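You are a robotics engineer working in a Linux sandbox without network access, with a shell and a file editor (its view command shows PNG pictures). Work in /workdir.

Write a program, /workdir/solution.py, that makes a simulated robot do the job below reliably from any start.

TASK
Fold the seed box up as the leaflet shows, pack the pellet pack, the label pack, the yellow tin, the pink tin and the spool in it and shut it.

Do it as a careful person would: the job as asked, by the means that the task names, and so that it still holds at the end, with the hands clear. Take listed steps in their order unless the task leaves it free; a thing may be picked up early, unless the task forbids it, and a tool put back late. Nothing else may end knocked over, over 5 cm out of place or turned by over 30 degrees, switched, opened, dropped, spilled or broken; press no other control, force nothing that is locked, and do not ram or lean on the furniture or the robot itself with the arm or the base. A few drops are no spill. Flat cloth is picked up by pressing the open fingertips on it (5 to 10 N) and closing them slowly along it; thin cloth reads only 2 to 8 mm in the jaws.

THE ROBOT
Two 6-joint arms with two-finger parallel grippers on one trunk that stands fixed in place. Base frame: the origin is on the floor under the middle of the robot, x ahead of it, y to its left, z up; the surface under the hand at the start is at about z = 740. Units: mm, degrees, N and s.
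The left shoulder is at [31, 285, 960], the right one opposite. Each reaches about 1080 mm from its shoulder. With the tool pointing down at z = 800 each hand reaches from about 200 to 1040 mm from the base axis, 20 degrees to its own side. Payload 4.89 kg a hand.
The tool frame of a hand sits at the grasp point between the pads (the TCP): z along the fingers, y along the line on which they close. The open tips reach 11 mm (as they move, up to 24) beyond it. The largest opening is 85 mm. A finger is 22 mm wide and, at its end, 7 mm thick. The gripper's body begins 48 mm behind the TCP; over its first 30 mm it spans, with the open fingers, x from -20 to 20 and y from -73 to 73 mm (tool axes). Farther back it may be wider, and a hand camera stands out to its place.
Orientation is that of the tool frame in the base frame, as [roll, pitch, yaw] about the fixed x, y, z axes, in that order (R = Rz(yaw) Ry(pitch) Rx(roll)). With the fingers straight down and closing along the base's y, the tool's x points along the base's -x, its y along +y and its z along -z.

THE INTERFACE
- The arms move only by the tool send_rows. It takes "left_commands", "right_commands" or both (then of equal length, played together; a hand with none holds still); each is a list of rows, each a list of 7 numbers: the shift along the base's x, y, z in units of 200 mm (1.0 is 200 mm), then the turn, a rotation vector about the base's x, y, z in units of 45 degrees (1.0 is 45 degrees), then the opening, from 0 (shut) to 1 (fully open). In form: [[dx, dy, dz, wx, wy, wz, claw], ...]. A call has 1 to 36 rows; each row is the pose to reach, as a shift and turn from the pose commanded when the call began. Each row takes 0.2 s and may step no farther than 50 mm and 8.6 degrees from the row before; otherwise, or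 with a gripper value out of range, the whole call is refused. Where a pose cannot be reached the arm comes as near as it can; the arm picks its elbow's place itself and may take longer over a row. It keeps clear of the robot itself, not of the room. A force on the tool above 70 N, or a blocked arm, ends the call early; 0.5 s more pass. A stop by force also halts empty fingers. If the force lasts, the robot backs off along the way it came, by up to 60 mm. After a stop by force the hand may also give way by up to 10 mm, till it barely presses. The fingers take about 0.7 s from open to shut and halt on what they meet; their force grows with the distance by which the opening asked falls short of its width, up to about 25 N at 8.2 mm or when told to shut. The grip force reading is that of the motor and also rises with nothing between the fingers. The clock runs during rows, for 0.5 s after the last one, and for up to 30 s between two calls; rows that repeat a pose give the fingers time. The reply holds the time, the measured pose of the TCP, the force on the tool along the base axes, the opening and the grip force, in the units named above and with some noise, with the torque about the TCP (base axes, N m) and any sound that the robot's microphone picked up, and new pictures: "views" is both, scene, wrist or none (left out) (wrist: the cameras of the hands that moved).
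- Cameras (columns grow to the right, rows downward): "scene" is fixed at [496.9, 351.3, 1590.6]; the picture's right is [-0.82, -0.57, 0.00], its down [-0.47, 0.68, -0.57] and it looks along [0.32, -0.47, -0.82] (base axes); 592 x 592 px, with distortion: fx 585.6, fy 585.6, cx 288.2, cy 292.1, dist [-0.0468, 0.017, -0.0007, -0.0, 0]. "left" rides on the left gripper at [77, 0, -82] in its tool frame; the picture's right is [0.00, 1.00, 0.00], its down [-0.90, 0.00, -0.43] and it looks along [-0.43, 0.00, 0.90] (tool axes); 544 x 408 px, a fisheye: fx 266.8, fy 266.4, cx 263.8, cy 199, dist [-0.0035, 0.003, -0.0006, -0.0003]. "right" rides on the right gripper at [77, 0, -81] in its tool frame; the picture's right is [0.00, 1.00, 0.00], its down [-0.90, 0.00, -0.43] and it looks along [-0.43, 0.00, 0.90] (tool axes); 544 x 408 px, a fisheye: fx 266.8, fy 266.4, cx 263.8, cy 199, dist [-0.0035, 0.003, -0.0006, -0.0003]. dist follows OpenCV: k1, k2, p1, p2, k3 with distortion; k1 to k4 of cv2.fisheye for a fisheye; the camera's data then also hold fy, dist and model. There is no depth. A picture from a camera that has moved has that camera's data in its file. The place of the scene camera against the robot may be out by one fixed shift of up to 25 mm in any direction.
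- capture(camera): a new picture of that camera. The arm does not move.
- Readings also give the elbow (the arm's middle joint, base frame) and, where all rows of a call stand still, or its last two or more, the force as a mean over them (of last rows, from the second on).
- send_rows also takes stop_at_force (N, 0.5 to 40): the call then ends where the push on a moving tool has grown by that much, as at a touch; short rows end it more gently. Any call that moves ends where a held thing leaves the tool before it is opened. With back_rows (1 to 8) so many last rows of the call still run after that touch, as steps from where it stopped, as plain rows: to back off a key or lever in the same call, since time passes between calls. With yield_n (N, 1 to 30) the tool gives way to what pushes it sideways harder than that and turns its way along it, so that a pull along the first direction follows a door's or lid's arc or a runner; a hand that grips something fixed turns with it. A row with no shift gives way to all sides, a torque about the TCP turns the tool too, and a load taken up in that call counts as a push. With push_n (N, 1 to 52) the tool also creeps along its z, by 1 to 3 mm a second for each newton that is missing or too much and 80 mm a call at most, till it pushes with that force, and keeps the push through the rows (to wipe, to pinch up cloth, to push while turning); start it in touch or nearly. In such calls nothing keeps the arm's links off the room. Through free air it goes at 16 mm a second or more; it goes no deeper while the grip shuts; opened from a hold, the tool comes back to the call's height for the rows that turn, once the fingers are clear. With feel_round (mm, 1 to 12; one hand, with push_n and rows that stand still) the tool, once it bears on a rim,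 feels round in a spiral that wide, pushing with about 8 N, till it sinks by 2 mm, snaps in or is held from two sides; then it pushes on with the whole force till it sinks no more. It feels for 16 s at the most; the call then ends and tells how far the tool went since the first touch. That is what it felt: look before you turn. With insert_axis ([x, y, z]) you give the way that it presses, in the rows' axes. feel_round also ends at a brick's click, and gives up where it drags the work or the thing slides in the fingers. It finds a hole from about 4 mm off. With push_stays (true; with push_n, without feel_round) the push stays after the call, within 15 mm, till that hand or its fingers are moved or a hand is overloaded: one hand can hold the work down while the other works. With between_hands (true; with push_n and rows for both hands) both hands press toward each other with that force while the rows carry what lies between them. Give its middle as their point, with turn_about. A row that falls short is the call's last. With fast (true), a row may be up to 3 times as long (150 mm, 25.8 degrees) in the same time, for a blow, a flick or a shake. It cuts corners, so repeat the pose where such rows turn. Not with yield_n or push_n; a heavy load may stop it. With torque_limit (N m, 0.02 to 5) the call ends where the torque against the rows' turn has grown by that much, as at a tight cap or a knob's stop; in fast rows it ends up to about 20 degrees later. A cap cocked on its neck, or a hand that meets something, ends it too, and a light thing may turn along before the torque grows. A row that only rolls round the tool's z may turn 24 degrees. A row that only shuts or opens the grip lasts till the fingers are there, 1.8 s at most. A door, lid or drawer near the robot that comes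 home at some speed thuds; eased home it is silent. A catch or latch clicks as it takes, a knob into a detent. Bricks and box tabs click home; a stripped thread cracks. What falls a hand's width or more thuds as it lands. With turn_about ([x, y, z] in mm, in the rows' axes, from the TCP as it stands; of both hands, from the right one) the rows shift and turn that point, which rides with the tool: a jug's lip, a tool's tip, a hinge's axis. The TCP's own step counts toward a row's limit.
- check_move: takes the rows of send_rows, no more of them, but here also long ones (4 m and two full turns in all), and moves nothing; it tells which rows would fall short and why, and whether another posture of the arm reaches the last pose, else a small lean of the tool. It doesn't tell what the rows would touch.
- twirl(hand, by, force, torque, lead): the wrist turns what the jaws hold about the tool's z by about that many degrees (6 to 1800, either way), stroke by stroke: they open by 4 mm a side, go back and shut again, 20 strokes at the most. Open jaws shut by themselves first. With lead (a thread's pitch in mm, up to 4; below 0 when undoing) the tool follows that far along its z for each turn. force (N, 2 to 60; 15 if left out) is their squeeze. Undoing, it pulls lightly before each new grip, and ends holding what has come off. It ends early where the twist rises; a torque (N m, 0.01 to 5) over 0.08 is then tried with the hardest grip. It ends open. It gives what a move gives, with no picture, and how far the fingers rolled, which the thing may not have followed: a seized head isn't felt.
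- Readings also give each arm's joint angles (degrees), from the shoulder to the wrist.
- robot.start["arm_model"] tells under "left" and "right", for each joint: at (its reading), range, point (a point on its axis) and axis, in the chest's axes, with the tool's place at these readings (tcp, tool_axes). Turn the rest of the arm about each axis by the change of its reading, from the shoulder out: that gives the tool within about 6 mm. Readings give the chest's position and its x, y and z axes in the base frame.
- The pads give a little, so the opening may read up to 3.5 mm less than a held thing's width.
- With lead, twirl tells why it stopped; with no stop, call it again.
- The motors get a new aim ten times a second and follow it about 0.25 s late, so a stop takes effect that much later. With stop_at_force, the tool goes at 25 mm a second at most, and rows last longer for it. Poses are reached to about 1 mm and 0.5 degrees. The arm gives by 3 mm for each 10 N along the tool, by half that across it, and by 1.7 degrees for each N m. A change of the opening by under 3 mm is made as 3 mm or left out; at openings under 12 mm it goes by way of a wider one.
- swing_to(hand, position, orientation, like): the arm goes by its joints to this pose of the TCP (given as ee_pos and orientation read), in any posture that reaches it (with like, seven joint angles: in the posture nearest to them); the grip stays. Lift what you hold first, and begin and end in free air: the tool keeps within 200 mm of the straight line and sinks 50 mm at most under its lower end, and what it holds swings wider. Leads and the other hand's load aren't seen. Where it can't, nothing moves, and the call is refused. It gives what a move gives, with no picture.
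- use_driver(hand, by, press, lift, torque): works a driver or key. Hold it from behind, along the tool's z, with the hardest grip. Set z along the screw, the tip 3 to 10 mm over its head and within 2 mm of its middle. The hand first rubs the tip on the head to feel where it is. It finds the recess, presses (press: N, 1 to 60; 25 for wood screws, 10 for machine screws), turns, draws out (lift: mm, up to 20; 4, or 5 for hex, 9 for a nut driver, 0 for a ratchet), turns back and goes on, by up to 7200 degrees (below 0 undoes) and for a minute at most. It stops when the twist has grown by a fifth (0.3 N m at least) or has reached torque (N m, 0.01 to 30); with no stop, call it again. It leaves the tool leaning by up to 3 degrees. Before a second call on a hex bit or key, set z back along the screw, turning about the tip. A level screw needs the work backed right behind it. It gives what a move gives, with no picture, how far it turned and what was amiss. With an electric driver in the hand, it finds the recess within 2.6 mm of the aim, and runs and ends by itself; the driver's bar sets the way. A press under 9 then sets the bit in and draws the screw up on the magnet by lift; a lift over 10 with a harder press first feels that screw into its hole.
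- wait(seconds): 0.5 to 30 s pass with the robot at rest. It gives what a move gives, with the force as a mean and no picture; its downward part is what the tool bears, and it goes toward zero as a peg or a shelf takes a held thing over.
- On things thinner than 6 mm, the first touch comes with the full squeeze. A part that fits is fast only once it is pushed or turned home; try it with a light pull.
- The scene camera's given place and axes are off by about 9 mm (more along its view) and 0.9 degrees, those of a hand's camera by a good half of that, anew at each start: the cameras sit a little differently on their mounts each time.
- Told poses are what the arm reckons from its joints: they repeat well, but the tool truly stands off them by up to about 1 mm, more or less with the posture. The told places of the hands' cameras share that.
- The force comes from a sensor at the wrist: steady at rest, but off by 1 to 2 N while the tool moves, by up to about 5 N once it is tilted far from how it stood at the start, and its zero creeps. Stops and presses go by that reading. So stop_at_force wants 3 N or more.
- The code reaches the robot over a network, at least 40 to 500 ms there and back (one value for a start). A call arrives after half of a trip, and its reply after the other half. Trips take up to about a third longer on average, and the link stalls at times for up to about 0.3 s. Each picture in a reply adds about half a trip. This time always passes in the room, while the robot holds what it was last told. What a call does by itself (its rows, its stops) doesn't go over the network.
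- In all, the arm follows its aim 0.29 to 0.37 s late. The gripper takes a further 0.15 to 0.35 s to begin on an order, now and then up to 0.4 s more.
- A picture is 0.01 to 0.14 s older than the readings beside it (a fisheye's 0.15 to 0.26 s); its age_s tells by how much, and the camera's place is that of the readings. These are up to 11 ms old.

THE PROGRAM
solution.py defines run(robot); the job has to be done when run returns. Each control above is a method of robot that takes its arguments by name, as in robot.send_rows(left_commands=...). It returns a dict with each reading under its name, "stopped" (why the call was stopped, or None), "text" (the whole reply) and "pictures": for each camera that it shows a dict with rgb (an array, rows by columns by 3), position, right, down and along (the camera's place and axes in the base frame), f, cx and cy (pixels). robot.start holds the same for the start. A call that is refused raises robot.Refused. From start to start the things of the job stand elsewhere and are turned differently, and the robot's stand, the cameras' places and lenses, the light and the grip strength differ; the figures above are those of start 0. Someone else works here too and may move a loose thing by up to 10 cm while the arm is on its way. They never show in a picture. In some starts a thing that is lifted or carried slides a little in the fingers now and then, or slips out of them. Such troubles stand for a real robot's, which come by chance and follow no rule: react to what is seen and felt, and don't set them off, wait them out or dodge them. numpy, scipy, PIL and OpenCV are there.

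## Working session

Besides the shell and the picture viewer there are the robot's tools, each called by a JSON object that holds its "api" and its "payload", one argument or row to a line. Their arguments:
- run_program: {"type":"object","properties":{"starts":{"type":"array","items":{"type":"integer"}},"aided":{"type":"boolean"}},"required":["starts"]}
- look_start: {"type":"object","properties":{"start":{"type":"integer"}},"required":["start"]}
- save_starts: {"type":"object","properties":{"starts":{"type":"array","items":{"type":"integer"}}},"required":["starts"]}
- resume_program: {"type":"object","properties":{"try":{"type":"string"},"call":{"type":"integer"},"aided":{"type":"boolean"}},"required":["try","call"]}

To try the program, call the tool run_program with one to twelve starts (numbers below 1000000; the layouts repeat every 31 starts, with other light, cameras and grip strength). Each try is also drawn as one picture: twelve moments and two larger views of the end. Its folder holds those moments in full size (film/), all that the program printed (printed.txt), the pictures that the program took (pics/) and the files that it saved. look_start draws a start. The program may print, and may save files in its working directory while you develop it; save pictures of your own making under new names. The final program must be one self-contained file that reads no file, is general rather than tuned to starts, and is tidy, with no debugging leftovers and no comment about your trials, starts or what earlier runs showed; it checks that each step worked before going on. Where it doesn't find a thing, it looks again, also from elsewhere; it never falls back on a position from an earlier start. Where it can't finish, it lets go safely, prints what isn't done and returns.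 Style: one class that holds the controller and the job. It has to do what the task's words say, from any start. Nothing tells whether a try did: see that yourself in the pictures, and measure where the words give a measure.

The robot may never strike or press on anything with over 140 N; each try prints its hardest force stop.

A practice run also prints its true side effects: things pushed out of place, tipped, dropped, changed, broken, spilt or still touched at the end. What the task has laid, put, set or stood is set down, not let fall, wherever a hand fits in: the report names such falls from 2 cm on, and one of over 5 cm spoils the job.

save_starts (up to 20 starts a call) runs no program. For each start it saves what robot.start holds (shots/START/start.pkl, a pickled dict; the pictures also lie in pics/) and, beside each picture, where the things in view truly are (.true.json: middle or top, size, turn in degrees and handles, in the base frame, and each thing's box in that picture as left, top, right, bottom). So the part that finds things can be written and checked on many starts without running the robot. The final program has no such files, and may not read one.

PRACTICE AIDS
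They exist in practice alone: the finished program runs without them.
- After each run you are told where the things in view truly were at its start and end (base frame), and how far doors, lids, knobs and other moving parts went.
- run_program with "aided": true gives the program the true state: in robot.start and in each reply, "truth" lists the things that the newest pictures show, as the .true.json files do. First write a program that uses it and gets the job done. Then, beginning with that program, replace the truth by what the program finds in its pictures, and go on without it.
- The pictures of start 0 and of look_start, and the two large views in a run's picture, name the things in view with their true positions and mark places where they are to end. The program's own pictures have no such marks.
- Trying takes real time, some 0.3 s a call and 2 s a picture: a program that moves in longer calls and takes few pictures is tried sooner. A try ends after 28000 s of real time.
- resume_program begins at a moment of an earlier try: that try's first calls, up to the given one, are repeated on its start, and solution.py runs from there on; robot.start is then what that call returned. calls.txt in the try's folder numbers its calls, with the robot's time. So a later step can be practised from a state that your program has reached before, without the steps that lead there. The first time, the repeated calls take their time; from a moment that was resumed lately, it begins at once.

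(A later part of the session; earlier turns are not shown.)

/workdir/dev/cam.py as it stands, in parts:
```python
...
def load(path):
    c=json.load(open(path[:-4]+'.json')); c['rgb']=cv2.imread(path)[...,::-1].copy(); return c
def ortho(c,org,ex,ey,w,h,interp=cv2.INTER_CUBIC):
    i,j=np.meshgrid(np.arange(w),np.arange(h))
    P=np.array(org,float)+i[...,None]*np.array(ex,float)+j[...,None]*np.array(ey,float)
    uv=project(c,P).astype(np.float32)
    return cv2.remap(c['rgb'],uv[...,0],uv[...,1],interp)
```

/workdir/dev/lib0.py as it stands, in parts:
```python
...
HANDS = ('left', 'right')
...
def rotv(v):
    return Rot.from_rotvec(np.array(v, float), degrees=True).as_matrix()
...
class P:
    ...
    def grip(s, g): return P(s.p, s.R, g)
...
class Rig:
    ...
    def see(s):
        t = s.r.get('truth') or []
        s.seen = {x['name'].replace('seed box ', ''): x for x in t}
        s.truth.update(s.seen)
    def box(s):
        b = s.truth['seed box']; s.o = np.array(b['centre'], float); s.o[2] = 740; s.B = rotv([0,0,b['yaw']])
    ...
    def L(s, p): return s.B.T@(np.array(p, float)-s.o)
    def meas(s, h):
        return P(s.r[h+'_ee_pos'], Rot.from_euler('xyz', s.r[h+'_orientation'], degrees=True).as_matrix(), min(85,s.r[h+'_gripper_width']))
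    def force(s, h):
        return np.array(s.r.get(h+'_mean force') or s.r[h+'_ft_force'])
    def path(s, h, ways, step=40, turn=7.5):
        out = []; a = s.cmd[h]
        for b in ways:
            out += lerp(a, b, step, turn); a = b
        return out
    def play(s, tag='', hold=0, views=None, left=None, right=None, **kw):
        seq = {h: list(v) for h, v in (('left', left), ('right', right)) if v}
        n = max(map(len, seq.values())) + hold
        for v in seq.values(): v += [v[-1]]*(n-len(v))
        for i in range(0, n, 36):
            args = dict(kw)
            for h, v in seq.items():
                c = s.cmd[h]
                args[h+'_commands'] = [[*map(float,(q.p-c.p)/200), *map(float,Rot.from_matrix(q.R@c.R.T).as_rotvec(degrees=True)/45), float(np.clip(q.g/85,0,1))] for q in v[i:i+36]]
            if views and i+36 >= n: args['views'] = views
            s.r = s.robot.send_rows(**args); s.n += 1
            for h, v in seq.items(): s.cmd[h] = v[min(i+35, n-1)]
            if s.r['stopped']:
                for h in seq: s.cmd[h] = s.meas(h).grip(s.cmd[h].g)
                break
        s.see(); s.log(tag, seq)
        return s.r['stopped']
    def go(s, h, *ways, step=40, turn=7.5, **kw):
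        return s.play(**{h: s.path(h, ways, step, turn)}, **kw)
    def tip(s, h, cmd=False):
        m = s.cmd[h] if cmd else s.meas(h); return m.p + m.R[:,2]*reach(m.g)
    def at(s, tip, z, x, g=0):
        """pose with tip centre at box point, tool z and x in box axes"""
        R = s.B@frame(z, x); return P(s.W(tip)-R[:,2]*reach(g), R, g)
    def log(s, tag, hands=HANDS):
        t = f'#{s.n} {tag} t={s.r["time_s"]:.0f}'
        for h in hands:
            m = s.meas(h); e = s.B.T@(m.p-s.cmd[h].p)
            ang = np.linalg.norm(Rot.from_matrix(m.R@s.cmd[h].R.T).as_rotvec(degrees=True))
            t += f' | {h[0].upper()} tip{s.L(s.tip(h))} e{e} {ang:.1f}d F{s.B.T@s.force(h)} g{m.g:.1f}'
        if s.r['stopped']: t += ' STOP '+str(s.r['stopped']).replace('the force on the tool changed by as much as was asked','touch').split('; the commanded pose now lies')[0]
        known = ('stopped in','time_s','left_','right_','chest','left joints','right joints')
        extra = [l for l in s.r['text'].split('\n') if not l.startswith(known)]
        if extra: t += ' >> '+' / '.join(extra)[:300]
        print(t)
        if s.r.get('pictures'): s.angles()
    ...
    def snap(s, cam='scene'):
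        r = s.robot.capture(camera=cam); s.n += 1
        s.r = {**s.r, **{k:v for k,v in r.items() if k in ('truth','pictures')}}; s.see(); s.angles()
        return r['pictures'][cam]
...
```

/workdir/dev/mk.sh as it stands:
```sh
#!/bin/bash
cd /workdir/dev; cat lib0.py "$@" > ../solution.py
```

{"api": "resume_program", "payload": {
  "try": "008_start9",
  "call": 12,
  "aided": true
}}

```text
start 9: the program ran to its end; ended at 116 s after 21 calls; force stops 0; side effects: seed box is still touched; seed box right side is still touched; picture: runs/009_start9/film.png
truly, at the start (base frame, mm): seed box middle [752.0, -245.0, 741.0], turned 173.0 degrees; pellet pack middle [655.0, 28.0, 752.0], turned -159.0 degrees; seed box inside top [752.0, -247.0, 743.0], turned 173.0 degrees; label pack middle [860.0, 242.0, 750.0], turned 96.0 degrees; yellow tin middle [898.0, 75.0, 751.0], turned -42.0 degrees; pink tin middle [952.0, -24.0, 751.0], turned 1.0 degrees; spool middle [638.0, 169.0, 753.0], turned 156.0 degrees; seed box right back ear middle [612.0, -340.0, 741.0], turned to 0.0 degrees (shut 90.0, open 0.0); seed box right side middle [626.0, -229.0, 741.0], turned to 0.0 degrees (shut 90.0, open 0.0); seed box right lid wing middle [608.0, -451.0, 741.0], turned to 0.0 degrees (shut 90.0, open 0.0); seed box back wall middle [738.0, -356.0, 741.0], turned to -0.0 degrees (shut 90.0, open 0.0); seed box right front ear middle [640.0, -117.0, 741.0], turned to -0.0 degrees (shut 90.0, open 0.0); seed box lid middle [724.0, -462.0, 741.0], turned to 0.0 degrees (shut 90.0, open 0.0); seed box front wall middle [766.0, -134.0, 741.0], turned to -0.0 degrees (shut 90.0, open 0.0); seed box lid flap middle [712.0, -564.0, 741.0],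 turned to 0.0 degrees (shut 90.0, open 0.0); seed box wall top middle [770.0, -105.0, 741.0], turned to -0.0 degrees (shut 90.0, open 0.0)
truly, at the end (base frame, mm): seed box middle [757.0, -245.0, 741.0], turned 174.0 degrees; pellet pack middle [655.0, 28.0, 752.0], turned -159.0 degrees; seed box inside top [757.0, -247.0, 743.0], turned 174.0 degrees; label pack middle [860.0, 242.0, 750.0], turned 96.0 degrees; yellow tin middle [898.0, 75.0, 751.0], turned -42.0 degrees; pink tin middle [952.0, -24.0, 751.0], turned 1.0 degrees; spool middle [638.0, 169.0, 753.0], turned 156.0 degrees; seed box right side middle [666.0, -236.0, 765.0], turned to 112.0 degrees (shut 90.0, open 0.0); seed box right back ear middle [638.0, -339.0, 772.0], turned to -38.6 degrees (shut 90.0, open 0.0); seed box front wall middle [769.0, -134.0, 742.0], turned to 0.0 degrees (shut 90.0, open 0.0); seed box wall top middle [772.0, -105.0, 742.0], turned to -0.0 degrees (shut 90.0, open 0.0); seed box left side middle [884.0, -259.0, 742.0], turned to 0.0 degrees (shut 90.0, open 0.0); seed box back wall middle [746.0, -357.0, 741.0], turned to 0.0 degrees (shut 90.0, open 0.0); seed box left front ear middle [895.0, -147.0, 742.0], turned to 0.0 degrees (shut 90.0, open 0.0); seed box inner wall middle [775.0, -77.0, 742.0], turned to -0.0 degrees (shut 90.0, open 0.0); seed box right front ear middle [660.0, -128.0, 772.0], turned to -38.7 degrees (shut 90.0, open 0.0)
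truly, parts that move: seed box right back ear turns from 90 (shut) to 0 (open) degrees: 0 at the start, -78 to 0 on the way, -38.6 at the end; seed box right side turns from 90 (shut) to 0 (open) degrees: 0 at the start, 0 to 161 on the way, 112 at the end; seed box right lid wing turns from 90 (shut) to 0 (open) degrees: 0 at the start, 0 to 0 on the way, 0 at the end; seed box back wall turns from 90 (shut) to 0 (open) degrees: -0 at the start, -0 to -0 on the way, 0 at the end; seed box right front ear turns from 90 (shut) to 0 (open) degrees: -0 at the start, -78.1 to -0 on the way, -38.7 at the end; seed box lid turns from 90 (shut) to 0 (open) degrees: 0 at the start, 0 to 0 on the way, 0 at the end; seed box front wall turns from 90 (shut) to 0 (open) degrees: -0 at the start, -0 to 0.1 on the way, 0 at the end; seed box lid flap turns from 90 (shut) to 0 (open) degrees: 0 at the start, 0 to 0 on the way, 0 at the end
45.0, 741.0], 174.0, 0)
   M 144
#4 a48 t=44 | R tip[149.7  50.3  24.2] e[2.9 0.3 1. ] 0.4d F[11.2  1.   4.6] g0.0
       RS=44 ('box', [757.0, -245.0, 741.0], 174.0, 0)
   M 228
#5 a60 t=47 | R tip[140.2  49.9  30.8] e[ 1.8 -0.1  1.5] 0.2d F[7.3 0.2 3.3] g0.0
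       RS=58 ('box', [757.0, -245.0, 741.0], 174.0, 0)
   M 233
#6 rel t=50 | R tip[162.4  50.6   3.9] e[-0.3  0.7 -0.1] 0.1d F[ 0.2 -0.1  0.1] g0.0
       RS=29 ('box', [757.0, -245.0, 741.0], 174.0, 0)
#7 a49 t=52 | R tip[147.   50.3  23.6] e[ 0.8  0.3 -0.1] 0.2d F[ 3.2 -0.4 -1.3] g0.0
       RS=49 ('box', [757.0, -245.0, 741.0], 174.0, 0)
   M 166
#8 a70 t=55 | R tip[132.   50.3  33.5] e[1.2 0.3 0.5] 0.1d F[5.  0.9 0.2] g0.0
       RS=69 ('box', [757.0, -245.0, 741.0], 174.0, 0)
   M 238
#9 a90 t=58 | R tip[113.8  49.9  36.7] e[ 0.7 -0.   0.5] 0.2d F[ 4.6 -0.4  0.5] g0.0
       RS=90 ('box', [757.0, -245.0, 741.0], 174.0, 0)
   M 163
#10 rel t=60 | R tip[156.7  50.2  10.7] e[0.1 0.3 0.1] 0.1d F[-0.2 -0.5  0.5] g0.0
       RS=46 ('box', [757.0, -245.0, 741.0], 174.0, 0)
#11 a83 t=63 | R tip[119.4  50.3  36.1] e[0.3 0.4 0.3] 0.2d F[3.1 0.5 0.9] g0.0
       RS=84 ('box', [757.0, -245.0, 741.0], 174.0, 0)
   M 158
#12 a120 t=66 | R tip[95.9 50.1 33.9] e[ 2.   0.2 -0.3] 0.4d F[ 5.  -0.7  0.2] g0.0
       RS=119 ('box', [757.0, -245.0, 741.0], 174.0, 0)
   M 169
#13 rel t=69 | R tip[138.3  50.2  29.4] e[-0.1  0.2  0.1] 0.1d F[ 0.2 -0.1 -0.2] g0.0
       RS=63 ('box', [757.0, -245.0, 741.0], 174.0, 0)
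#14 a106 t=71 | R tip[103.   50.3  37. ] e[ 0.7  0.3 -0.4] 0.3d F[ 3.6 -0.7 -0.8] g0.0
       RS=107 ('box', [757.0, -245.0, 741.0], 174.0, 0)
   M 126
#15 a150 t=74 | R tip[82.7 50.2 23.4] e[3.1 0.2 2.6] 0.6d F[15.1  1.  10.6] g0.0
       RBE=-24 RFE=-24 RS=145 ('box', [757.0, -245.0, 741.0], 174.0, 0)
   M 654
#16 rel t=77 | R tip[113.5  50.3  36.2] e[ 0.5  0.3 -0. ] 0.2d F[ 0.9  0.2 -0.3] g0.0
       RBE=-9 RFE=-9 RS=91 ('box', [757.0, -245.0, 741.0], 174.0, 0)
#17 a131 t=79 | R tip[88.  50.2 30. ] e[ 0.4  0.3 -0. ] 0.2d F[ 4.1 -0.8  0.9] g0.0
       RBE=-9 RFE=-9 RS=132 ('box', [757.0, -245.0, 741.0], 174.0, 0)
   M 147
#18 a172 t=82 | R tip[76.7 50.4 14.6] e[2.6 0.4 7.3] 0.2d F[17.8  2.1 22.7] g0.0
       RBE=-78 RFE=-78 RS=161 ('box', [757.0, -245.0, 741.0], 174.0, 0)
   M 1052
#19 rel t=85 | R tip[99.3 49.9 36.8] e[ 0.6 -0.1  0.5] 0.2d F[ 0.8 -0.5  0.3] g0.0
       RBE=-39 RFE=-39 RS=112 ('box', [757.0, -245.0, 741.0], 174.0, 0)
       RBE=-39 RFE=-39 RS=112 ('box', [757.0, -245.0, 741.0], 174.0, 0)
```

```bash
cd /workdir/dev; python3 - <<'EOF'
s=open('lib0.py').read()
s=s.replace("    def play(s, tag='', hold=0,","    def play(s, tag=None, hold=0,").replace("s.see(); s.log(tag, seq)","s.see()\n        if tag is not None or s.r['stopped']: s.log(tag, seq)")
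open('lib0.py','w').write(s)
EOF
cat > e3.py <<'EOF'
def run(robot):
    s = Rig(robot); s.snap('right'); s.box()
    sd=lambda a: np.sin(np.radians(a)); cd=lambda a: np.cos(np.radians(a))
    r=51.2
    D=lambda x,z: s.at([x+11,50,z],[0,0,-1],[1,0,0])
    s.go('right',D(175,90),D(170,30),D(165,4),hold=2)
    def pos(a):
        if a<=90: return D(101.5+r*cd(a)+1.5*sd(a)-1, max(4,r*sd(a)-15))
        return D(101.5+38*cd(a)+1.5*sd(a)-1, 1.5+38*sd(a)-1.5*cd(a)-1)
    def fold(top,wait=0):
        s.play(right=s.path('right',[pos(b) for b in np.linspace(20,top,12)],step=10),hold=2,views='wrist')
        a=s.truth['right side']['now']; e=s.truth['right front ear']['now']; f=[s.B.T@s.force('right')]
        for i in range(wait):
            s.r=robot.wait(seconds=10); f.append(s.B.T@s.force('right'))
        s.play(right=[pos(b) for b in np.linspace(top,20,10)],hold=3,views='wrist')
        print(top,wait,a,e,'->',s.truth['right side']['now'],s.truth['right front ear']['now'],*f)
    fold(90); fold(90); fold(90,3); fold(120); fold(120); fold(120,3); fold(130); fold(140); fold(150); fold(150,2); fold(160)
    robot.wait(seconds=30); s.snap('right')
EOF
./mk.sh e3.py
```

```text
(no output)
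```

{"api": "resume_program", "payload": {
  "try": "008_start9",
  "call": 12,
  "aided": true
}}

```text
start 9: the program ran to its end; ended at 237 s after 34 calls; force stops 0; side effects: seed box is still touched; picture: runs/010_start9/film.png
truly, at the start (base frame, mm): seed box middle [752.0, -245.0, 741.0], turned 173.0 degrees; pellet pack middle [655.0, 28.0, 752.0], turned -159.0 degrees; seed box inside top [752.0, -247.0, 743.0], turned 173.0 degrees; label pack middle [860.0, 242.0, 750.0], turned 96.0 degrees; yellow tin middle [898.0, 75.0, 751.0], turned -42.0 degrees; pink tin middle [952.0, -24.0, 751.0], turned 1.0 degrees; spool middle [638.0, 169.0, 753.0], turned 156.0 degrees; seed box right back ear middle [612.0, -340.0, 741.0], turned to 0.0 degrees (shut 90.0, open 0.0); seed box right side middle [626.0, -229.0, 741.0], turned to 0.0 degrees (shut 90.0, open 0.0); seed box right lid wing middle [608.0, -451.0, 741.0], turned to 0.0 degrees (shut 90.0, open 0.0); seed box back wall middle [738.0, -356.0, 741.0], turned to -0.0 degrees (shut 90.0, open 0.0); seed box right front ear middle [640.0, -117.0, 741.0], turned to -0.0 degrees (shut 90.0, open 0.0); seed box lid middle [724.0, -462.0, 741.0], turned to 0.0 degrees (shut 90.0, open 0.0); seed box front wall middle [766.0, -134.0, 741.0], turned to -0.0 degrees (shut 90.0, open 0.0); seed box lid flap middle [712.0, -564.0, 741.0], turned to 0.0 degrees (shut 90.0, open 0.0); seed box wall top middle [770.0, -105.0, 741.0], turned to -0.0 degrees (shut 90.0, open 0.0)
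truly, at the end (base frame, mm): seed box middle [758.0, -246.0, 741.0], turned 174.0 degrees; pellet pack middle [655.0, 28.0, 752.0], turned -159.0 degrees; seed box inside top [757.0, -247.0, 743.0], turned 174.0 degrees; label pack middle [860.0, 242.0, 750.0], turned 96.0 degrees; yellow tin middle [898.0, 75.0, 751.0], turned -42.0 degrees; pink tin middle [952.0, -24.0, 751.0], turned 1.0 degrees; spool middle [638.0, 169.0, 753.0], turned 156.0 degrees; seed box right back ear middle [632.0, -342.0, 767.0], turned to -27.2 degrees (shut 90.0, open 0.0); seed box right side middle [656.0, -235.0, 767.0], turned to 89.3 degrees (shut 90.0, open 0.0); seed box front wall middle [769.0, -134.0, 742.0], turned to 0.0 degrees (shut 90.0, open 0.0); seed box wall top middle [772.0, -105.0, 742.0], turned to -0.0 degrees (shut 90.0, open 0.0); seed box left side middle [884.0, -258.0, 742.0], turned to 0.0 degrees (shut 90.0, open 0.0); seed box left front ear middle [895.0, -147.0, 742.0], turned to 0.0 degrees (shut 90.0, open 0.0); seed box inner wall middle [775.0, -77.0, 742.0], turned to -0.0 degrees (shut 90.0, open 0.0); seed box back wall middle [746.0, -357.0, 741.0], turned to 0.0 degrees (shut 90.0, open 0.0); seed box right front ear middle [654.0, -125.0, 767.0], turned to -27.2 degrees (shut 90.0, open 0.0)
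truly, parts that move: seed box right back ear turns from 90 (shut) to 0 (open) degrees: 0 at the start, -45.6 to 0 on the way, -27.2 at the end; seed box right side turns from 90 (shut) to 0 (open) degrees: 0 at the start, 0 to 152.1 on the way, 89.3 at the end; seed box right lid wing turns from 90 (shut) to 0 (open) degrees: 0 at the start, 0 to 0 on the way, 0 at the end; seed box back wall turns from 90 (shut) to 0 (open) degrees: -0 at the start, -0 to -0 on the way, 0 at the end; seed box right front ear turns from 90 (shut) to 0 (open) degrees: -0 at the start, -45.6 to -0 on the way, -27.2 at the end; seed box lid turns from 90 (shut) to 0 (open) degrees: 0 at the start, 0 to 0 on the way, 0 at the end; seed box front wall turns from 90 (shut) to 0 (open) degrees: -0 at the start, -0 to 0.1 on the way, 0 at the end; seed box lid flap turns from 90 (shut) to 0 (open) degrees: 0 at the start, 0 to 0 on the way, 0 at the end
       RS=21 ('box', [757.0, -245.0, 741.0], 174.0, 0)
90 0 90.2 0.0 -> 45.7 0.0 [3.7 0.1 0.9]
90 0 90.2 0.0 -> 48.4 0.0 [ 4.4 -0.4 -0.5]
90 3 90.4 0.0 -> 52.4 0.0 [4.3 0.9 0.2] [4.4 1.1 0.2] [4.1 1.2 0.1] [3.9 1.2 0.1]
120 0 120.3 0.0 -> 62.3 0.0 [ 5.2 -0.4 -0.1]
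120 0 120.7 0.0 -> 66.0 0.0 [ 4.3 -0.2  0.5]
120 3 120.8 0.0 -> 71.4 0.0 [ 4.5 -1.1  0.7] [ 4.5 -1.   0.6] [ 4.2 -0.6  0.6] [ 4.  -0.4  0.6]
130 0 130.3 0.0 -> 74.1 0.0 [ 4.2 -0.9  0.9]
140 0 137.8 -6.1 -> 77.7 -0.8 [8.3 1.4 4. ]
150 0 144.4 -20.7 -> 81.6 -7.7 [13.7  1.8 11.6]
150 2 145.3 -24.0 -> 87.4 -13.1 [12.   0.1  9.7] [9.4 0.4 7.4] [8.4 0.7 7.1]
160 0 152.1 -45.6 -> 89.3 -27.2 [17.4  1.7 17. ]
       RBE=-27 RFE=-27 RS=89 ('box', [758.0, -246.0, 741.0], 174.0, 0)
```

```bash
cd /workdir/dev; cat > e4.py <<'EOF'
def run(robot):
    s = Rig(robot); s.box()
    sd=lambda a: np.sin(np.radians(a)); cd=lambda a: np.cos(np.radians(a))
    zl=[0,sd(35),-cd(35)]
    H=lambda z: s.at([0,-30,z],zl,[0,-1,0])
    s.play(hold=2,left=s.path('left',[H(100),H(14)]))
    s.go('left',H(9),H(-15),hold=3,step=3,tag='press')
    F=lambda t: print(t,s.B.T@s.force('right'))
    D=lambda x,y,z,g=0: s.at([x,y,z],[0,0,-1],[1,0,0],g)
    s.go('right',D(30,120,80),D(30,120,6),hold=2); F('zero')
    s.go('right',D(30,120,0),hold=2,step=2); F('n')
    for y in (130,140): s.go('right',D(30,y,0),step=3); F('tip on card')
    s.go('right',D(30,140,20),D(175,-10,20),hold=2)
    s.go('right',D(175,-10,-3),hold=2,step=3); F('n')
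    for y in (0,10): s.go('right',D(175,y,-3),step=3); F('tip on table')
    for mode in ('side','pad'):
        if mode=='side': D=lambda x,y,z: s.at([x+11,y,z],[0,0,-1],[1,0,0])
        if mode=='pad': D=lambda x,y,z: s.at([x-42.5,y,z+42.5*sd(4)+0.4],[-sd(4),0,-cd(4)],[0,1,0],85)
        s.go('right',s.cmd['right']+[0,0,30],D(160,30,30),D(160,30,5),hold=2)
        s.go('right',D(158,30,1.2),D(149,30,1.2),step=2,hold=2); F('n')
        for y in (40,50): s.go('right',D(149,y,1.2),step=3); F(mode)
        s.go('right',D(160,50,1.2))
    s.play(left=s.path('left',[H(150),H(150)+[0,150,0]]),right=s.path('right',[D(160,50,50)]))
    D=lambda x,y,z,a=0: s.at([x,y,z],[0,0,-1],[cd(a),sd(a),0],85)
    s.go('right',D(0,50,50),D(0,50,7),hold=2); F('zero')
    s.go('right',D(0,50,-2),hold=2,step=2); F('n')
    s.go('right',D(30,50,-2),step=6,views='wrist'); F('drag')
    s.go('right',D(70,50,-2,25),step=6,turn=3,views='wrist'); F('drag')
    s.go('right',D(90,50,-2,45),step=6,turn=3,views='wrist'); F('drag')
    print(s.W([90,50,0])-rotv([0,0,45])@s.B@[0,50,0])
    s.go('right',D(90,50,100,45),views='wrist')
EOF
./mk.sh e4.py
cat > lay.py <<'EOF'
from cam import *
from PIL import Image, ImageDraw
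W=Image.new('RGB',(8*200,4*300))
for s in range(31):
    c=load(f'../shots/{s}/pics/000_scene.png')
    im=Image.fromarray(ortho(c,[450,600,740],[4.5,0,0],[0,-4.5,0],200,300)); d=ImageDraw.Draw(im)
    for x in (600,800,1000): d.line([((x-450)/4.5,0),((x-450)/4.5,300)],fill='red')
    d.line([(0,600/4.5),(200,600/4.5)],fill='red'); d.text((2,2),str(s),fill='yellow')
    W.paste(im,((s%8)*200,(s//8)*300))
W.save('../m0.png')
EOF
python3 lay.py
```

```text
(no output)
```

{"api": "run_program", "payload": {
  "starts": [9],
  "aided": true
}}

```text
start 9: the program ran to its end; ended at 64 s after 27 calls; force stops 0; side effects: none; picture: runs/011_start9/film.png
truly, at the start (base frame, mm): seed box middle [752.0, -245.0, 741.0], turned 173.0 degrees; pellet pack middle [655.0, 28.0, 752.0], turned -159.0 degrees; seed box inside top [752.0, -247.0, 743.0], turned 173.0 degrees; label pack middle [860.0, 242.0, 750.0], turned 96.0 degrees; yellow tin middle [898.0, 75.0, 751.0], turned -42.0 degrees; pink tin middle [952.0, -24.0, 751.0], turned 1.0 degrees; spool middle [638.0, 169.0, 753.0], turned 156.0 degrees; seed box right back ear middle [612.0, -340.0, 741.0], turned to 0.0 degrees (shut 90.0, open 0.0); seed box right side middle [626.0, -229.0, 741.0], turned to 0.0 degrees (shut 90.0, open 0.0); seed box right lid wing middle [608.0, -451.0, 741.0], turned to 0.0 degrees (shut 90.0, open 0.0); seed box back wall middle [738.0, -356.0, 741.0], turned to -0.0 degrees (shut 90.0, open 0.0); seed box right front ear middle [640.0, -117.0, 741.0], turned to -0.0 degrees (shut 90.0, open 0.0); seed box lid middle [724.0, -462.0, 741.0], turned to 0.0 degrees (shut 90.0, open 0.0); seed box front wall middle [766.0, -134.0, 741.0], turned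 to -0.0 degrees (shut 90.0, open 0.0); seed box lid flap middle [712.0, -564.0, 741.0], turned to 0.0 degrees (shut 90.0, open 0.0); seed box wall top middle [770.0, -105.0, 741.0], turned to -0.0 degrees (shut 90.0, open 0.0)
truly, at the end (base frame, mm): seed box middle [702.0, -235.0, 742.0], turned 177.0 degrees; pellet pack middle [655.0, 28.0, 752.0], turned -159.0 degrees; seed box inside top [702.0, -237.0, 743.0], turned 177.0 degrees; label pack middle [860.0, 242.0, 750.0], turned 96.0 degrees; yellow tin middle [898.0, 75.0, 751.0], turned -42.0 degrees; pink tin middle [952.0, -24.0, 751.0], turned 1.0 degrees; spool middle [638.0, 169.0, 753.0], turned 156.0 degrees; seed box back wall middle [696.0, -348.0, 741.0], turned to -0.0 degrees (shut 90.0, open 0.0); seed box right side middle [575.0, -228.0, 742.0], turned to 0.0 degrees (shut 90.0, open 0.0); seed box right back ear middle [569.0, -340.0, 742.0], turned to 0.0 degrees (shut 90.0, open 0.0); seed box inner wall middle [712.0, -66.0, 742.0], turned to -0.0 degrees (shut 90.0, open 0.0); seed box wall top middle [710.0, -95.0, 742.0], turned to -0.0 degrees (shut 90.0, open 0.0); seed box front wall middle [709.0, -123.0, 742.0], turned to 0.0 degrees (shut 90.0, open 0.0); seed box left front ear middle [835.0, -130.0, 742.0], turned to 0.0 degrees (shut 90.0, open 0.0); seed box lid middle [690.0, -454.0, 741.0], turned to 0.0 degrees (shut 90.0, open 0.0); seed box left side middle [829.0, -243.0, 742.0], turned to 0.0 degrees (shut 90.0, open 0.0)
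truly, parts that move: seed box right back ear turns from 90 (shut) to 0 (open) degrees: 0 at the start, 0 to 0 on the way, 0 at the end; seed box right side turns from 90 (shut) to 0 (open) degrees: 0 at the start, 0 to 0.1 on the way, 0 at the end; seed box right lid wing turns from 90 (shut) to 0 (open) degrees: 0 at the start, 0 to 0 on the way, 0 at the end; seed box back wall turns from 90 (shut) to 0 (open) degrees: -0 at the start, -0 to -0 on the way, -0 at the end; seed box right front ear turns from 90 (shut) to 0 (open) degrees: -0 at the start, -0 to -0 on the way, 0 at the end; seed box lid turns from 90 (shut) to 0 (open) degrees: 0 at the start, 0 to 0 on the way, 0 at the end; seed box front wall turns from 90 (shut) to 0 (open) degrees: -0 at the start, -0 to -0 on the way, 0 at the end; seed box lid flap turns from 90 (shut) to 0 (open) degrees: 0 at the start, 0 to 0 on the way, 0 at the end
#2 press t=8 | L tip[  0.1 -29.2   8.6] e[ 0.2  0.4 23.4] 1.1d F[12.2 -4.2 41. ] g0.0
zero [ 0.3 -0.3  0.1]
n [2.4 0.8 6.8]
tip on card [-1.1 -4.3  6.1]
tip on card [-0.7 -4.4  6.5]
n [ 3.3 -1.3  9. ]
tip on table [ 0.8 -5.1  7.6]
tip on table [ 0.2 -0.8  0.1]
n [8.3 0.1 2.5]
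side [ 5.5 -3.5  0.3]
side [ 3.5 -1.6 -0.6]
n [ 2.4 -0.1  1.8]
pad [ 2.8 -1.7  0.5]
pad [ 2.1 -2.4  2.2]
zero [-0.1 -0.2  0.2]
n [ 2.9 -0.  11.1]
drag [-4.1 -0.4  8.8]
drag [-4.6  0.  10.1]
drag [-3.2 -0.2  9.8]
[ 625.8 -244.3  740. ]
```

View /workdir/m0.png

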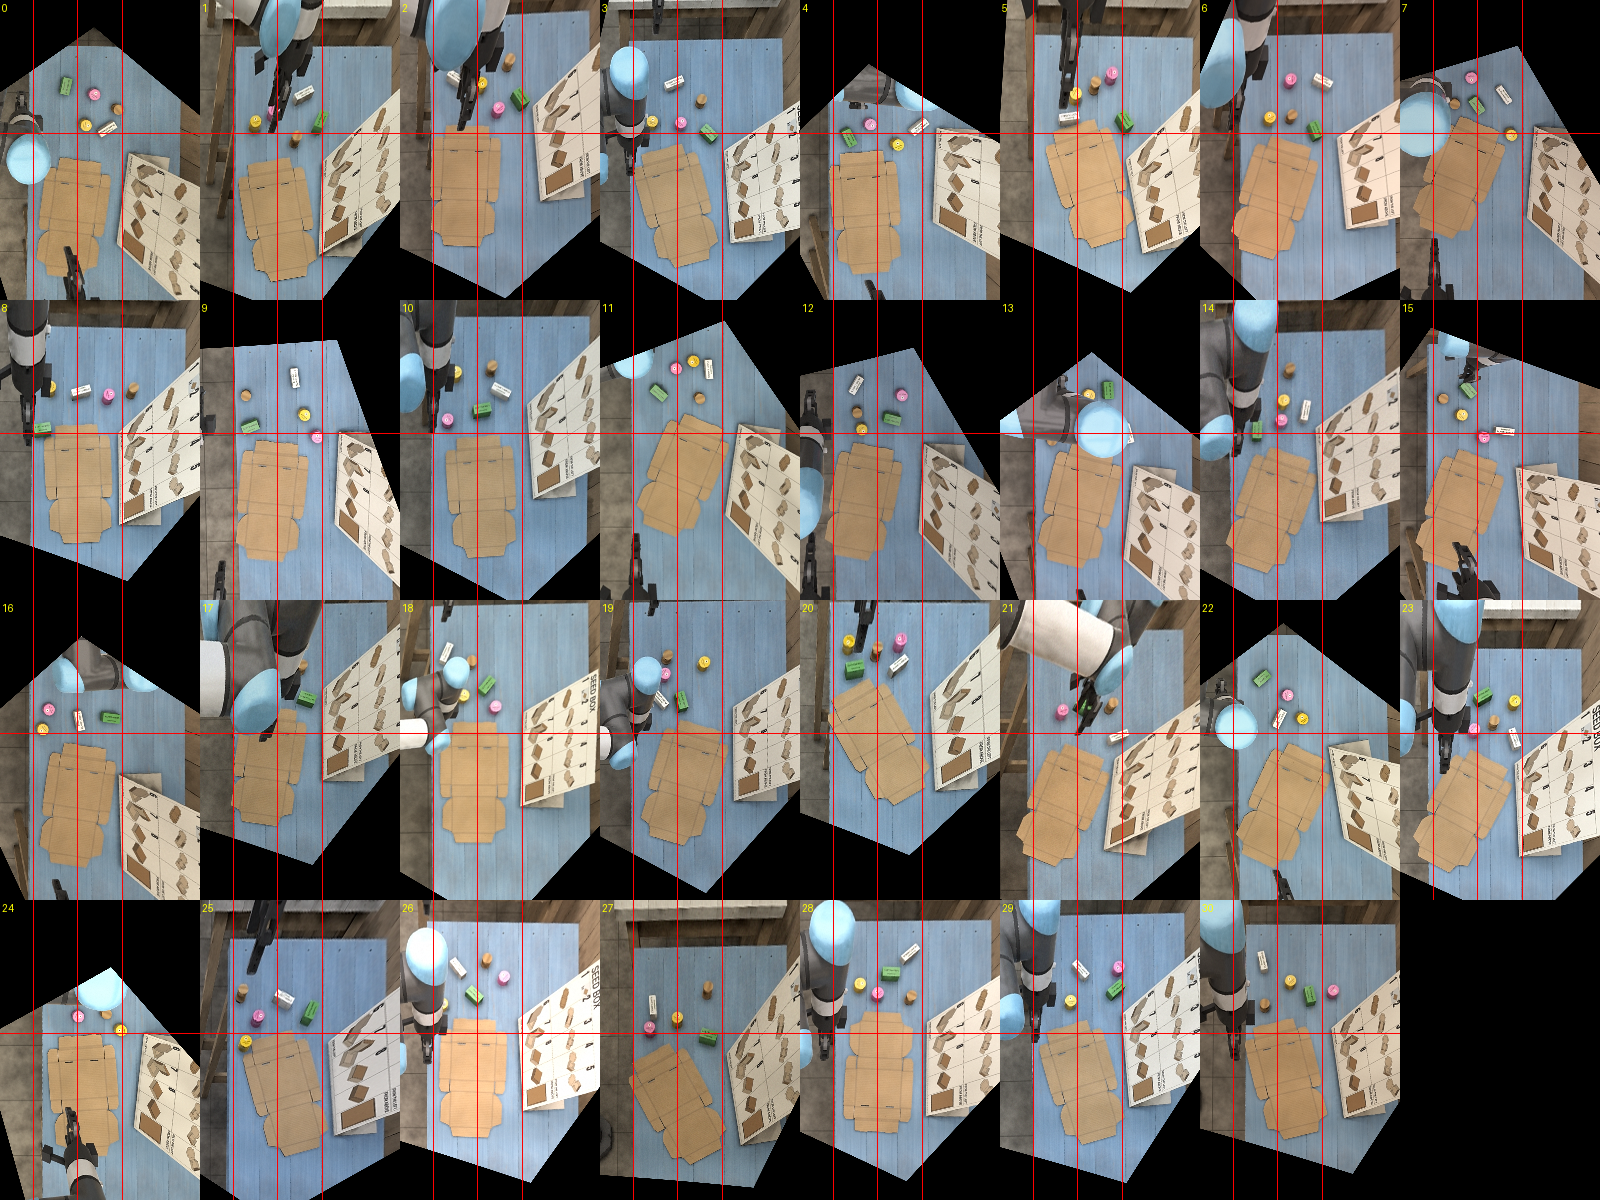

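```bash
cd /workdir/dev; cat > ops.py <<'EOF'
sd=lambda a: np.sin(np.radians(a)); cd=lambda a: np.cos(np.radians(a))
DOWN=[0,0,-1]
class Job(Rig):
    def __init__(s, robot):
        super().__init__(robot); s.zero={h:np.zeros(3) for h in HANDS}
        if 'seed box' not in s.truth: s.snap()
        s.box()
    def F(s,h): return s.B.T@(s.force(h)-s.zero[h])
    def tare(s,*hs):
        for h in hs: s.zero[h]=s.force(h)
    def ang(s,n): return s.truth[n]['now']
    def shift(s,h,d,**kw):
        return s.go(h,s.cmd[h]+s.B@np.array(d,float),**kw)
    def press(s,h,want,tol=2.0,mask=(1,1,1)):
        """push till force on the tool (box axes) is want"""
        for i in range(4):
            e=(np.array(want)-s.F(h))*mask
            if np.linalg.norm(e)<tol: break
            s.shift(h,-e*[.4,.4,.5]-np.array([.13*e[2],0,0])*mask*-1,step=3,hold=3)
        s.log('press',[h])
    def lean(s,h,tip,tilt,g=0):
        k=1 if h=='left' else -1
        return s.at(tip,[0,k*sd(tilt),-cd(tilt)],[0,k,0],g)
    def hold(s,h,x,y,f=30,tilt=35,fx=0,fy=0):
        z=3+11*sd(tilt)
        s.go(h,s.lean(h,[x,y,110],tilt),s.lean(h,[x,y,z+5],tilt),hold=3); s.tare(h)
        s.go(h,s.lean(h,[x,y,z-2],tilt),step=3,hold=3)
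        s.press(h,[fx,fy,f])
    def rise(s,h,z=130):
        m=s.meas(h).grip(s.cmd[h].g); s.go(h,m+[0,0,3],m+[0,0,740+z-s.tip(h)[2]])
    def drag(s,o,yaw):
        pts={'left':np.array([0,-50,0.]),'right':np.array([0,180,0.])}; tilt={'left':35,'right':0}
        z={h:3+11*sd(tilt[h]) for h in HANDS}
        at=lambda h,dz: s.lean(h,pts[h]+[0,0,z[h]+dz],tilt[h])
        s.play(hold=3,**{h:s.path(h,[at(h,100),at(h,5)]) for h in HANDS}); s.tare(*HANDS)
        s.play(hold=3,tag='dn',**{h:s.path(h,[at(h,-4)],step=3) for h in HANDS})
        o0=s.o.copy(); y0=np.degrees(np.arctan2(s.B[1,0],s.B[0,0])); dy=(yaw-y0+180)%360-180
        rows={h:[] for h in HANDS}
        n=int(max(np.linalg.norm(o-o0),abs(dy)*4)/8)+1
        for t in np.linspace(0,1,n+1)[1:]:
            s.o=o0+(o-o0)*t; s.B=rotv([0,0,y0+dy*t])
            for h in HANDS: rows[h].append(at(h,-4))
        s.play(hold=2,tag='drag',**rows)
        s.play(hold=2,views='wrist',tag='up',**{h:s.path(h,[at(h,5),at(h,100)]) for h in HANDS})
        s.box()
    def edge_lift(s,h,k,y,hinge=101.5,r=51.2,f=15):
        D=lambda x,z: s.at([k*(x+11),y,z],DOWN,[1,0,0])
        s.go(h,D(hinge+r+7,110),D(hinge+r+7,6),hold=3); s.tare(h)
        s.go(h,D(hinge+r+7,-1.5),step=2,hold=3,tag='table')
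        s.go(h,D(hinge+r-3,-1.5),step=2,hold=3,tag='edge')
        s.press(h,[k*f,0,4],tol=1.5,mask=(1,0,1))
        t=s.L(s.tip(h)); x0=k*t[0]-11; z0=t[2]; off=x0-(k*s.L(s.tip(h,True))[0]-11)
        print('x0',x0,'z0',z0,'off',off)
        rows=[D(x0-r+(r-off)*cd(a)-2*sd(a), z0+(r-off)*sd(a)+2*cd(a)) for a in (1,5,10,16,23,30,38,46,54,62,70)]
        s.play(hold=2,views='wrist',tag='arc',**{h:rows})
        s.go(h,D(hinge+r*cd(70)+6,r*sd(70)+4),D(hinge+r+6,r*sd(70)),D(hinge+r+6,6))
    def push_over(s,h,k,y,a0,top,wait=0,hinge=101.5,r=51.2,rho=38):
        D=lambda x,z: s.at([k*(x+11),y,z],DOWN,[1,0,0])
        def pos(a):
            if a<=90: return D(hinge+r*cd(a)+1.5*sd(a)-1, max(4,r*sd(a)-(r-rho)-2))
            return D(hinge+rho*cd(a)+1.5*sd(a)-1, 1.5+rho*sd(a)-1.5*cd(a)-1)
        s.play(hold=2,**{h:s.path(h,[pos(b) for b in np.arange(a0,top+1,8)]+[pos(top)],step=10)})
        if wait: s.robot.wait(seconds=wait); s.n+=1
        s.play(**{h:[pos(b) for b in np.linspace(top,45,8)]})
    def ear(s,h,k,j,top=165,tilt=0):
        """k: side (+near), j: end (+back)"""
        c=np.array([k*112,j*83.2]); rows=[]
        def pos(a,rho=36):
            u=np.array([-k*sd(a),j*cd(a)]); n=np.array([k*cd(a),j*sd(a)])
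            q=c+rho*u+(1.5+11)*n
            return s.at([q[0],q[1],24],[0,-j*sd(tilt),-cd(tilt)],[1,0,0])
        s.go(h,pos(-30)+[0,0,70],pos(-30))
        s.play(hold=4,views='wrist',tag='ear',**{h:[pos(a) for a in np.linspace(-30,top,18)]})
        s.play(**{h:[pos(a) for a in np.linspace(top,50,8)]})
        s.go(h,s.cmd[h]+[0,0,70],views='wrist',tag='free')
EOF
cat > e5.py <<'EOF'
def run(robot):
    s = Job(robot)
    s.drag(np.array([700,-270,740.]),180)
    s.hold('left',0,-35,32,fx=-4)
    s.edge_lift('right',-1,40)
    s.push_over('right',-1,40,30,130,5); s.push_over('right',-1,40,50,130,5)
    s.rise('right'); s.snap('left')
EOF
./mk.sh ops.py e5.py
```

```text
(no output)
```

{"api": "run_program", "payload": {
  "starts": [0],
  "aided": true
}}

```text
start 0: the program crashed; ended at 41 s after 18 calls; force stops 0; side effects: none; picture: runs/012_start0/film.png
truly, at the start (base frame, mm): seed box middle [803.0, -305.0, 741.0], turned 173.0 degrees; pellet pack middle [751.0, 228.0, 752.0], turned 78.0 degrees; seed box inside top [803.0, -307.0, 743.0], turned 173.0 degrees; label pack middle [941.0, 35.0, 750.0], turned -147.0 degrees; yellow tin middle [844.0, 53.0, 751.0], turned -93.0 degrees; pink tin middle [880.0, 192.0, 751.0], turned -31.0 degrees; spool middle [986.0, 127.0, 753.0], turned 134.0 degrees; seed box right side middle [677.0, -289.0, 741.0], turned to 0.0 degrees (shut 90.0, open 0.0); seed box right front ear middle [691.0, -178.0, 741.0], turned to -0.0 degrees (shut 90.0, open 0.0); seed box right back ear middle [664.0, -400.0, 741.0], turned to 0.0 degrees (shut 90.0, open 0.0); seed box front wall middle [817.0, -194.0, 741.0], turned to -0.0 degrees (shut 90.0, open 0.0); seed box wall top middle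 [821.0, -165.0, 741.0], turned to -0.0 degrees (shut 90.0, open 0.0); seed box back wall middle [790.0, -416.0, 741.0], turned to -0.0 degrees (shut 90.0, open 0.0); seed box inner wall middle [824.0, -137.0, 741.0], turned to -0.0 degrees (shut 90.0, open 0.0); seed box right lid wing middle [660.0, -511.0, 741.0], turned to 0.0 degrees (shut 90.0, open 0.0); seed box left side middle [930.0, -321.0, 741.0], turned to 0.0 degrees (shut 90.0, open 0.0)
truly, at the end (base frame, mm): seed box middle [803.0, -305.0, 741.0], turned 173.0 degrees; pellet pack middle [751.0, 228.0, 752.0], turned 78.0 degrees; seed box inside top [803.0, -307.0, 743.0], turned 173.0 degrees; label pack middle [941.0, 35.0, 750.0], turned -147.0 degrees; yellow tin middle [844.0, 53.0, 751.0], turned -93.0 degrees; pink tin middle [880.0, 192.0, 751.0], turned -31.0 degrees; spool middle [986.0, 127.0, 753.0], turned 134.0 degrees; seed box front wall middle [817.0, -194.0, 741.0], turned to -0.0 degrees (shut 90.0, open 0.0); seed box right front ear middle [691.0, -178.0, 741.0], turned to -0.0 degrees (shut 90.0, open 0.0); seed box wall top middle [821.0, -165.0, 741.0], turned to -0.0 degrees (shut 90.0, open 0.0); seed box right side middle [677.0, -289.0, 741.0], turned to 0.0 degrees (shut 90.0, open 0.0); seed box left side middle [930.0, -321.0, 741.0], turned to 0.0 degrees (shut 90.0, open 0.0); seed box left back ear middle [916.0, -432.0, 741.0], turned to 0.0 degrees (shut 90.0, open 0.0); seed box inner wall middle [824.0, -137.0, 741.0], turned to -0.0 degrees (shut 90.0, open 0.0); leaflet middle [1119.0, -295.0, 873.0], turned -97.0 degrees; seed box back wall middle [790.0, -416.0, 741.0], turned to -0.0 degrees (shut 90.0, open 0.0)
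truly, parts that move: seed box right side turns from 90 (shut) to 0 (open) degrees: 0 at the start, 0 to 0 on the way, 0 at the end; seed box right front ear turns from 90 (shut) to 0 (open) degrees: -0 at the start, -0 to -0 on the way, -0 at the end; seed box right back ear turns from 90 (shut) to 0 (open) degrees: 0 at the start, 0 to 0 on the way, 0 at the end; seed box front wall turns from 90 (shut) to 0 (open) degrees: -0 at the start, -0 to -0 on the way, -0 at the end; seed box wall top turns from 90 (shut) to 0 (open) degrees: -0 at the start, -0 to -0 on the way, -0 at the end; seed box back wall turns from 90 (shut) to 0 (open) degrees: -0 at the start, -0 to -0 on the way, -0 at the end; seed box inner wall turns from 90 (shut) to 0 (open) degrees: -0 at the start, -0 to -0 on the way, -0 at the end; seed box right lid wing turns from 90 (shut) to 0 (open) degrees: 0 at the start, 0 to 0 on the way, 0 at the end
#2 dn t=6 | L tip[  8.3 -58.3 102.9] e[ 8.3 -8.2 97.6] 1.5d F[-2.6  1.1  0.5] g0.0 | R tip[ -0.  180.1  62.2] e[-0.   0.  63.2] 0.2d F[-0.6 -0.   0.2] g0.0
#3 drag t=10 | L tip[  6.9 -59.3 102.3] e[ 6.9 -9.2 97. ] 1.5d F[-1.8  0.1 -0.2] g0.0 | R tip[ -0.1 180.3  62.4] e[-0.   0.3 63.4] 0.2d F[-0.1  0.1  0.6] g0.0
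#4 up t=12 | L tip[  7.1 -59.2 206.3] e[ 7.1 -9.1 97. ] 1.5d F[-2.2  0.6 -0.1] g0.0 | R tip[  0.3 180.  166.4] e[ 0.4  0.  63.4] 0.2d F[-0.1 -0.   0.3] g0.0
        ('box', [803.0, -305.0, 741.0], 173.0, 0)
#10 press t=25 | L tip[ 50.  -49.6 135.3] e[ 27.2 -14.7 192.1] 1.1d F[-2.3  0.7  0.2] g0.0
#12 table t=31 | R tip[-159.9   44.6  164.8] e[ 10.9   4.6 166.3] 3.2d F[-0.7 -0.1  0.1] g0.0
#13 edge t=33 | R tip[-150.3   44.4  165.3] e[ 10.5   4.3 166.8] 3.2d F[-0.7 -0.4  0.1] g0.0
#17 press t=41 | R tip[-125.1   44.6  158. ] e[ 10.2   4.5 167. ] 3.2d F[-0.9 -0.7 -0.1] g0.0
x0 114.13356424792511 z0 158.00029365000003 off -10.151683219768074
Traceback (most recent call last):
  File "solution.py", line 177, in run
    s.edge_lift('right',-1,40)
    ~~~~~~~~~~~^^^^^^^^^^^^^^^
  File "solution.py", line 152, in edge_lift
    s.play(hold=2,views='wrist',tag='arc',**{h:rows})
    ~~~~~~^^^^^^^^^^^^^^^^^^^^^^^^^^^^^^^^^^^^^^^^^^^
  File "solution.py", line 58, in play
    s.r = s.robot.send_rows(**args); s.n += 1
          ~~~~~~~~~~~~~~~~~^^^^^^^^
Refused: row 1 steps farther than a row can; nothing moved
```

```bash
cd /workdir/dev; python3 - <<'EOF'
s=open('lib0.py').read()
s=s.replace("""            if s.r['stopped']:
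                for h in seq""","""            off = [h for h in seq if np.linalg.norm(s.meas(h).p-s.cmd[h].p) > 30]
            if off and not s.r['stopped']:
                s.log('OFF', seq); print([l for l in s.r['text'].split('\\n') if 'joint' in l or not l.startswith(('left_','right_','chest'))]); raise SystemExit
            if s.r['stopped']:
                for h in seq""")
s=s.replace("known = ('stopped in','time_s','left_','right_','chest','left joints','right joints')","known = ('stopped in','time_s','left_','right_','chest','left joints allow','right joints allow')")
open('lib0.py','w').write(s)
EOF
./mk.sh ops.py e5.py; cat ../runs/012_start0/calls.txt | head -3
```

```text
1 3.7 s send_rows
2 5.7 s send_rows
3 9.6 s send_rows
```

{"api": "run_program", "payload": {
  "starts": [0],
  "aided": true
}}

```text
start 0: the program ran to its end; ended at 4 s after 1 calls; force stops 0; side effects: none; picture: runs/013_start0/film.png
truly, at the start (base frame, mm): seed box middle [803.0, -305.0, 741.0], turned 173.0 degrees; pellet pack middle [751.0, 228.0, 752.0], turned 78.0 degrees; seed box inside top [803.0, -307.0, 743.0], turned 173.0 degrees; label pack middle [941.0, 35.0, 750.0], turned -147.0 degrees; yellow tin middle [844.0, 53.0, 751.0], turned -93.0 degrees; pink tin middle [880.0, 192.0, 751.0], turned -31.0 degrees; spool middle [986.0, 127.0, 753.0], turned 134.0 degrees; seed box right side middle [677.0, -289.0, 741.0], turned to 0.0 degrees (shut 90.0, open 0.0); seed box right front ear middle [691.0, -178.0, 741.0], turned to -0.0 degrees (shut 90.0, open 0.0); seed box right back ear middle [664.0, -400.0, 741.0], turned to 0.0 degrees (shut 90.0, open 0.0); seed box front wall middle [817.0, -194.0, 741.0], turned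 to -0.0 degrees (shut 90.0, open 0.0); seed box wall top middle [821.0, -165.0, 741.0], turned to -0.0 degrees (shut 90.0, open 0.0); seed box back wall middle [790.0, -416.0, 741.0], turned to -0.0 degrees (shut 90.0, open 0.0); seed box inner wall middle [824.0, -137.0, 741.0], turned to -0.0 degrees (shut 90.0, open 0.0); seed box right lid wing middle [660.0, -511.0, 741.0], turned to 0.0 degrees (shut 90.0, open 0.0); seed box left side middle [930.0, -321.0, 741.0], turned to 0.0 degrees (shut 90.0, open 0.0)
truly, at the end (base frame, mm): seed box middle [803.0, -305.0, 741.0], turned 173.0 degrees; pellet pack middle [751.0, 228.0, 752.0], turned 78.0 degrees; seed box inside top [803.0, -307.0, 743.0], turned 173.0 degrees; label pack middle [941.0, 35.0, 750.0], turned -147.0 degrees; yellow tin middle [844.0, 53.0, 751.0], turned -93.0 degrees; pink tin middle [880.0, 192.0, 751.0], turned -31.0 degrees; spool middle [986.0, 127.0, 753.0], turned 134.0 degrees; seed box lid middle [776.0, -523.0, 741.0], turned to 0.0 degrees (shut 90.0, open 0.0); seed box back wall middle [790.0, -416.0, 741.0], turned to -0.0 degrees (shut 90.0, open 0.0); seed box front wall middle [817.0, -194.0, 741.0], turned to -0.0 degrees (shut 90.0, open 0.0); seed box wall top middle [821.0, -165.0, 741.0], turned to -0.0 degrees (shut 90.0, open 0.0); seed box left lid wing middle [892.0, -540.0, 741.0], turned to 0.0 degrees (shut 90.0, open 0.0); seed box right lid wing middle [660.0, -511.0, 741.0], turned to 0.0 degrees (shut 90.0, open 0.0); seed box inner wall middle [824.0, -137.0, 741.0], turned to -0.0 degrees (shut 90.0, open 0.0); seed box lid flap middle [764.0, -624.0, 741.0], turned to 0.0 degrees (shut 90.0, open 0.0); seed box left back ear middle [916.0, -432.0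, 741.0], turned to 0.0 degrees (shut 90.0, open 0.0)
truly, parts that move: seed box right side turns from 90 (shut) to 0 (open) degrees: 0 at the start, 0 to 0 on the way, 0 at the end; seed box right front ear turns from 90 (shut) to 0 (open) degrees: -0 at the start, -0 to -0 on the way, -0 at the end; seed box right back ear turns from 90 (shut) to 0 (open) degrees: 0 at the start, 0 to 0 on the way, 0 at the end; seed box front wall turns from 90 (shut) to 0 (open) degrees: -0 at the start, -0 to -0 on the way, -0 at the end; seed box wall top turns from 90 (shut) to 0 (open) degrees: -0 at the start, -0 to -0 on the way, -0 at the end; seed box back wall turns from 90 (shut) to 0 (open) degrees: -0 at the start, -0 to -0 on the way, -0 at the end; seed box inner wall turns from 90 (shut) to 0 (open) degrees: -0 at the start, -0 to -0 on the way, -0 at the end; seed box right lid wing turns from 90 (shut) to 0 (open) degrees: 0 at the start, 0 to 0 on the way, 0 at the end
#1 OFF t=4 | L tip[  7.9 -58.2 111. ] e[ 7.8 -8.1 96.7] 1.3d F[-2.7  0.1 -0.1] g0.0 | R tip[ -0.  179.8  71.2] e[-0.  -0.3 63.2] 0.3d F[-0.1 -0.4  0.3] g0.0 >> left hand out of reach, approached as far as the arm can: row 14 (row 14: joint 3 at its end (1 is at the shoulder); short by 12.0 mm and 1.0 degrees)
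['time_s: 3.8', 'left_joint angles: [25.7, 83.1, 0.0, 1.3, 96.8, 57.3, 111.0]', 'left hand out of reach, approached as far as the arm can: row 14 (row 14: joint 3 at its end (1 is at the shoulder); short by 12.0 mm and 1.0 degrees)', 'right_joint angles: [-15.6, 40.7, 0.0, 80.8, 121.5, 90.2, 81.2]', "left joints allow a turn about the tool's z of: [280.0, -60.0]", "right joints allow a turn about the tool's z of: [90.0, -250.0]"]
```

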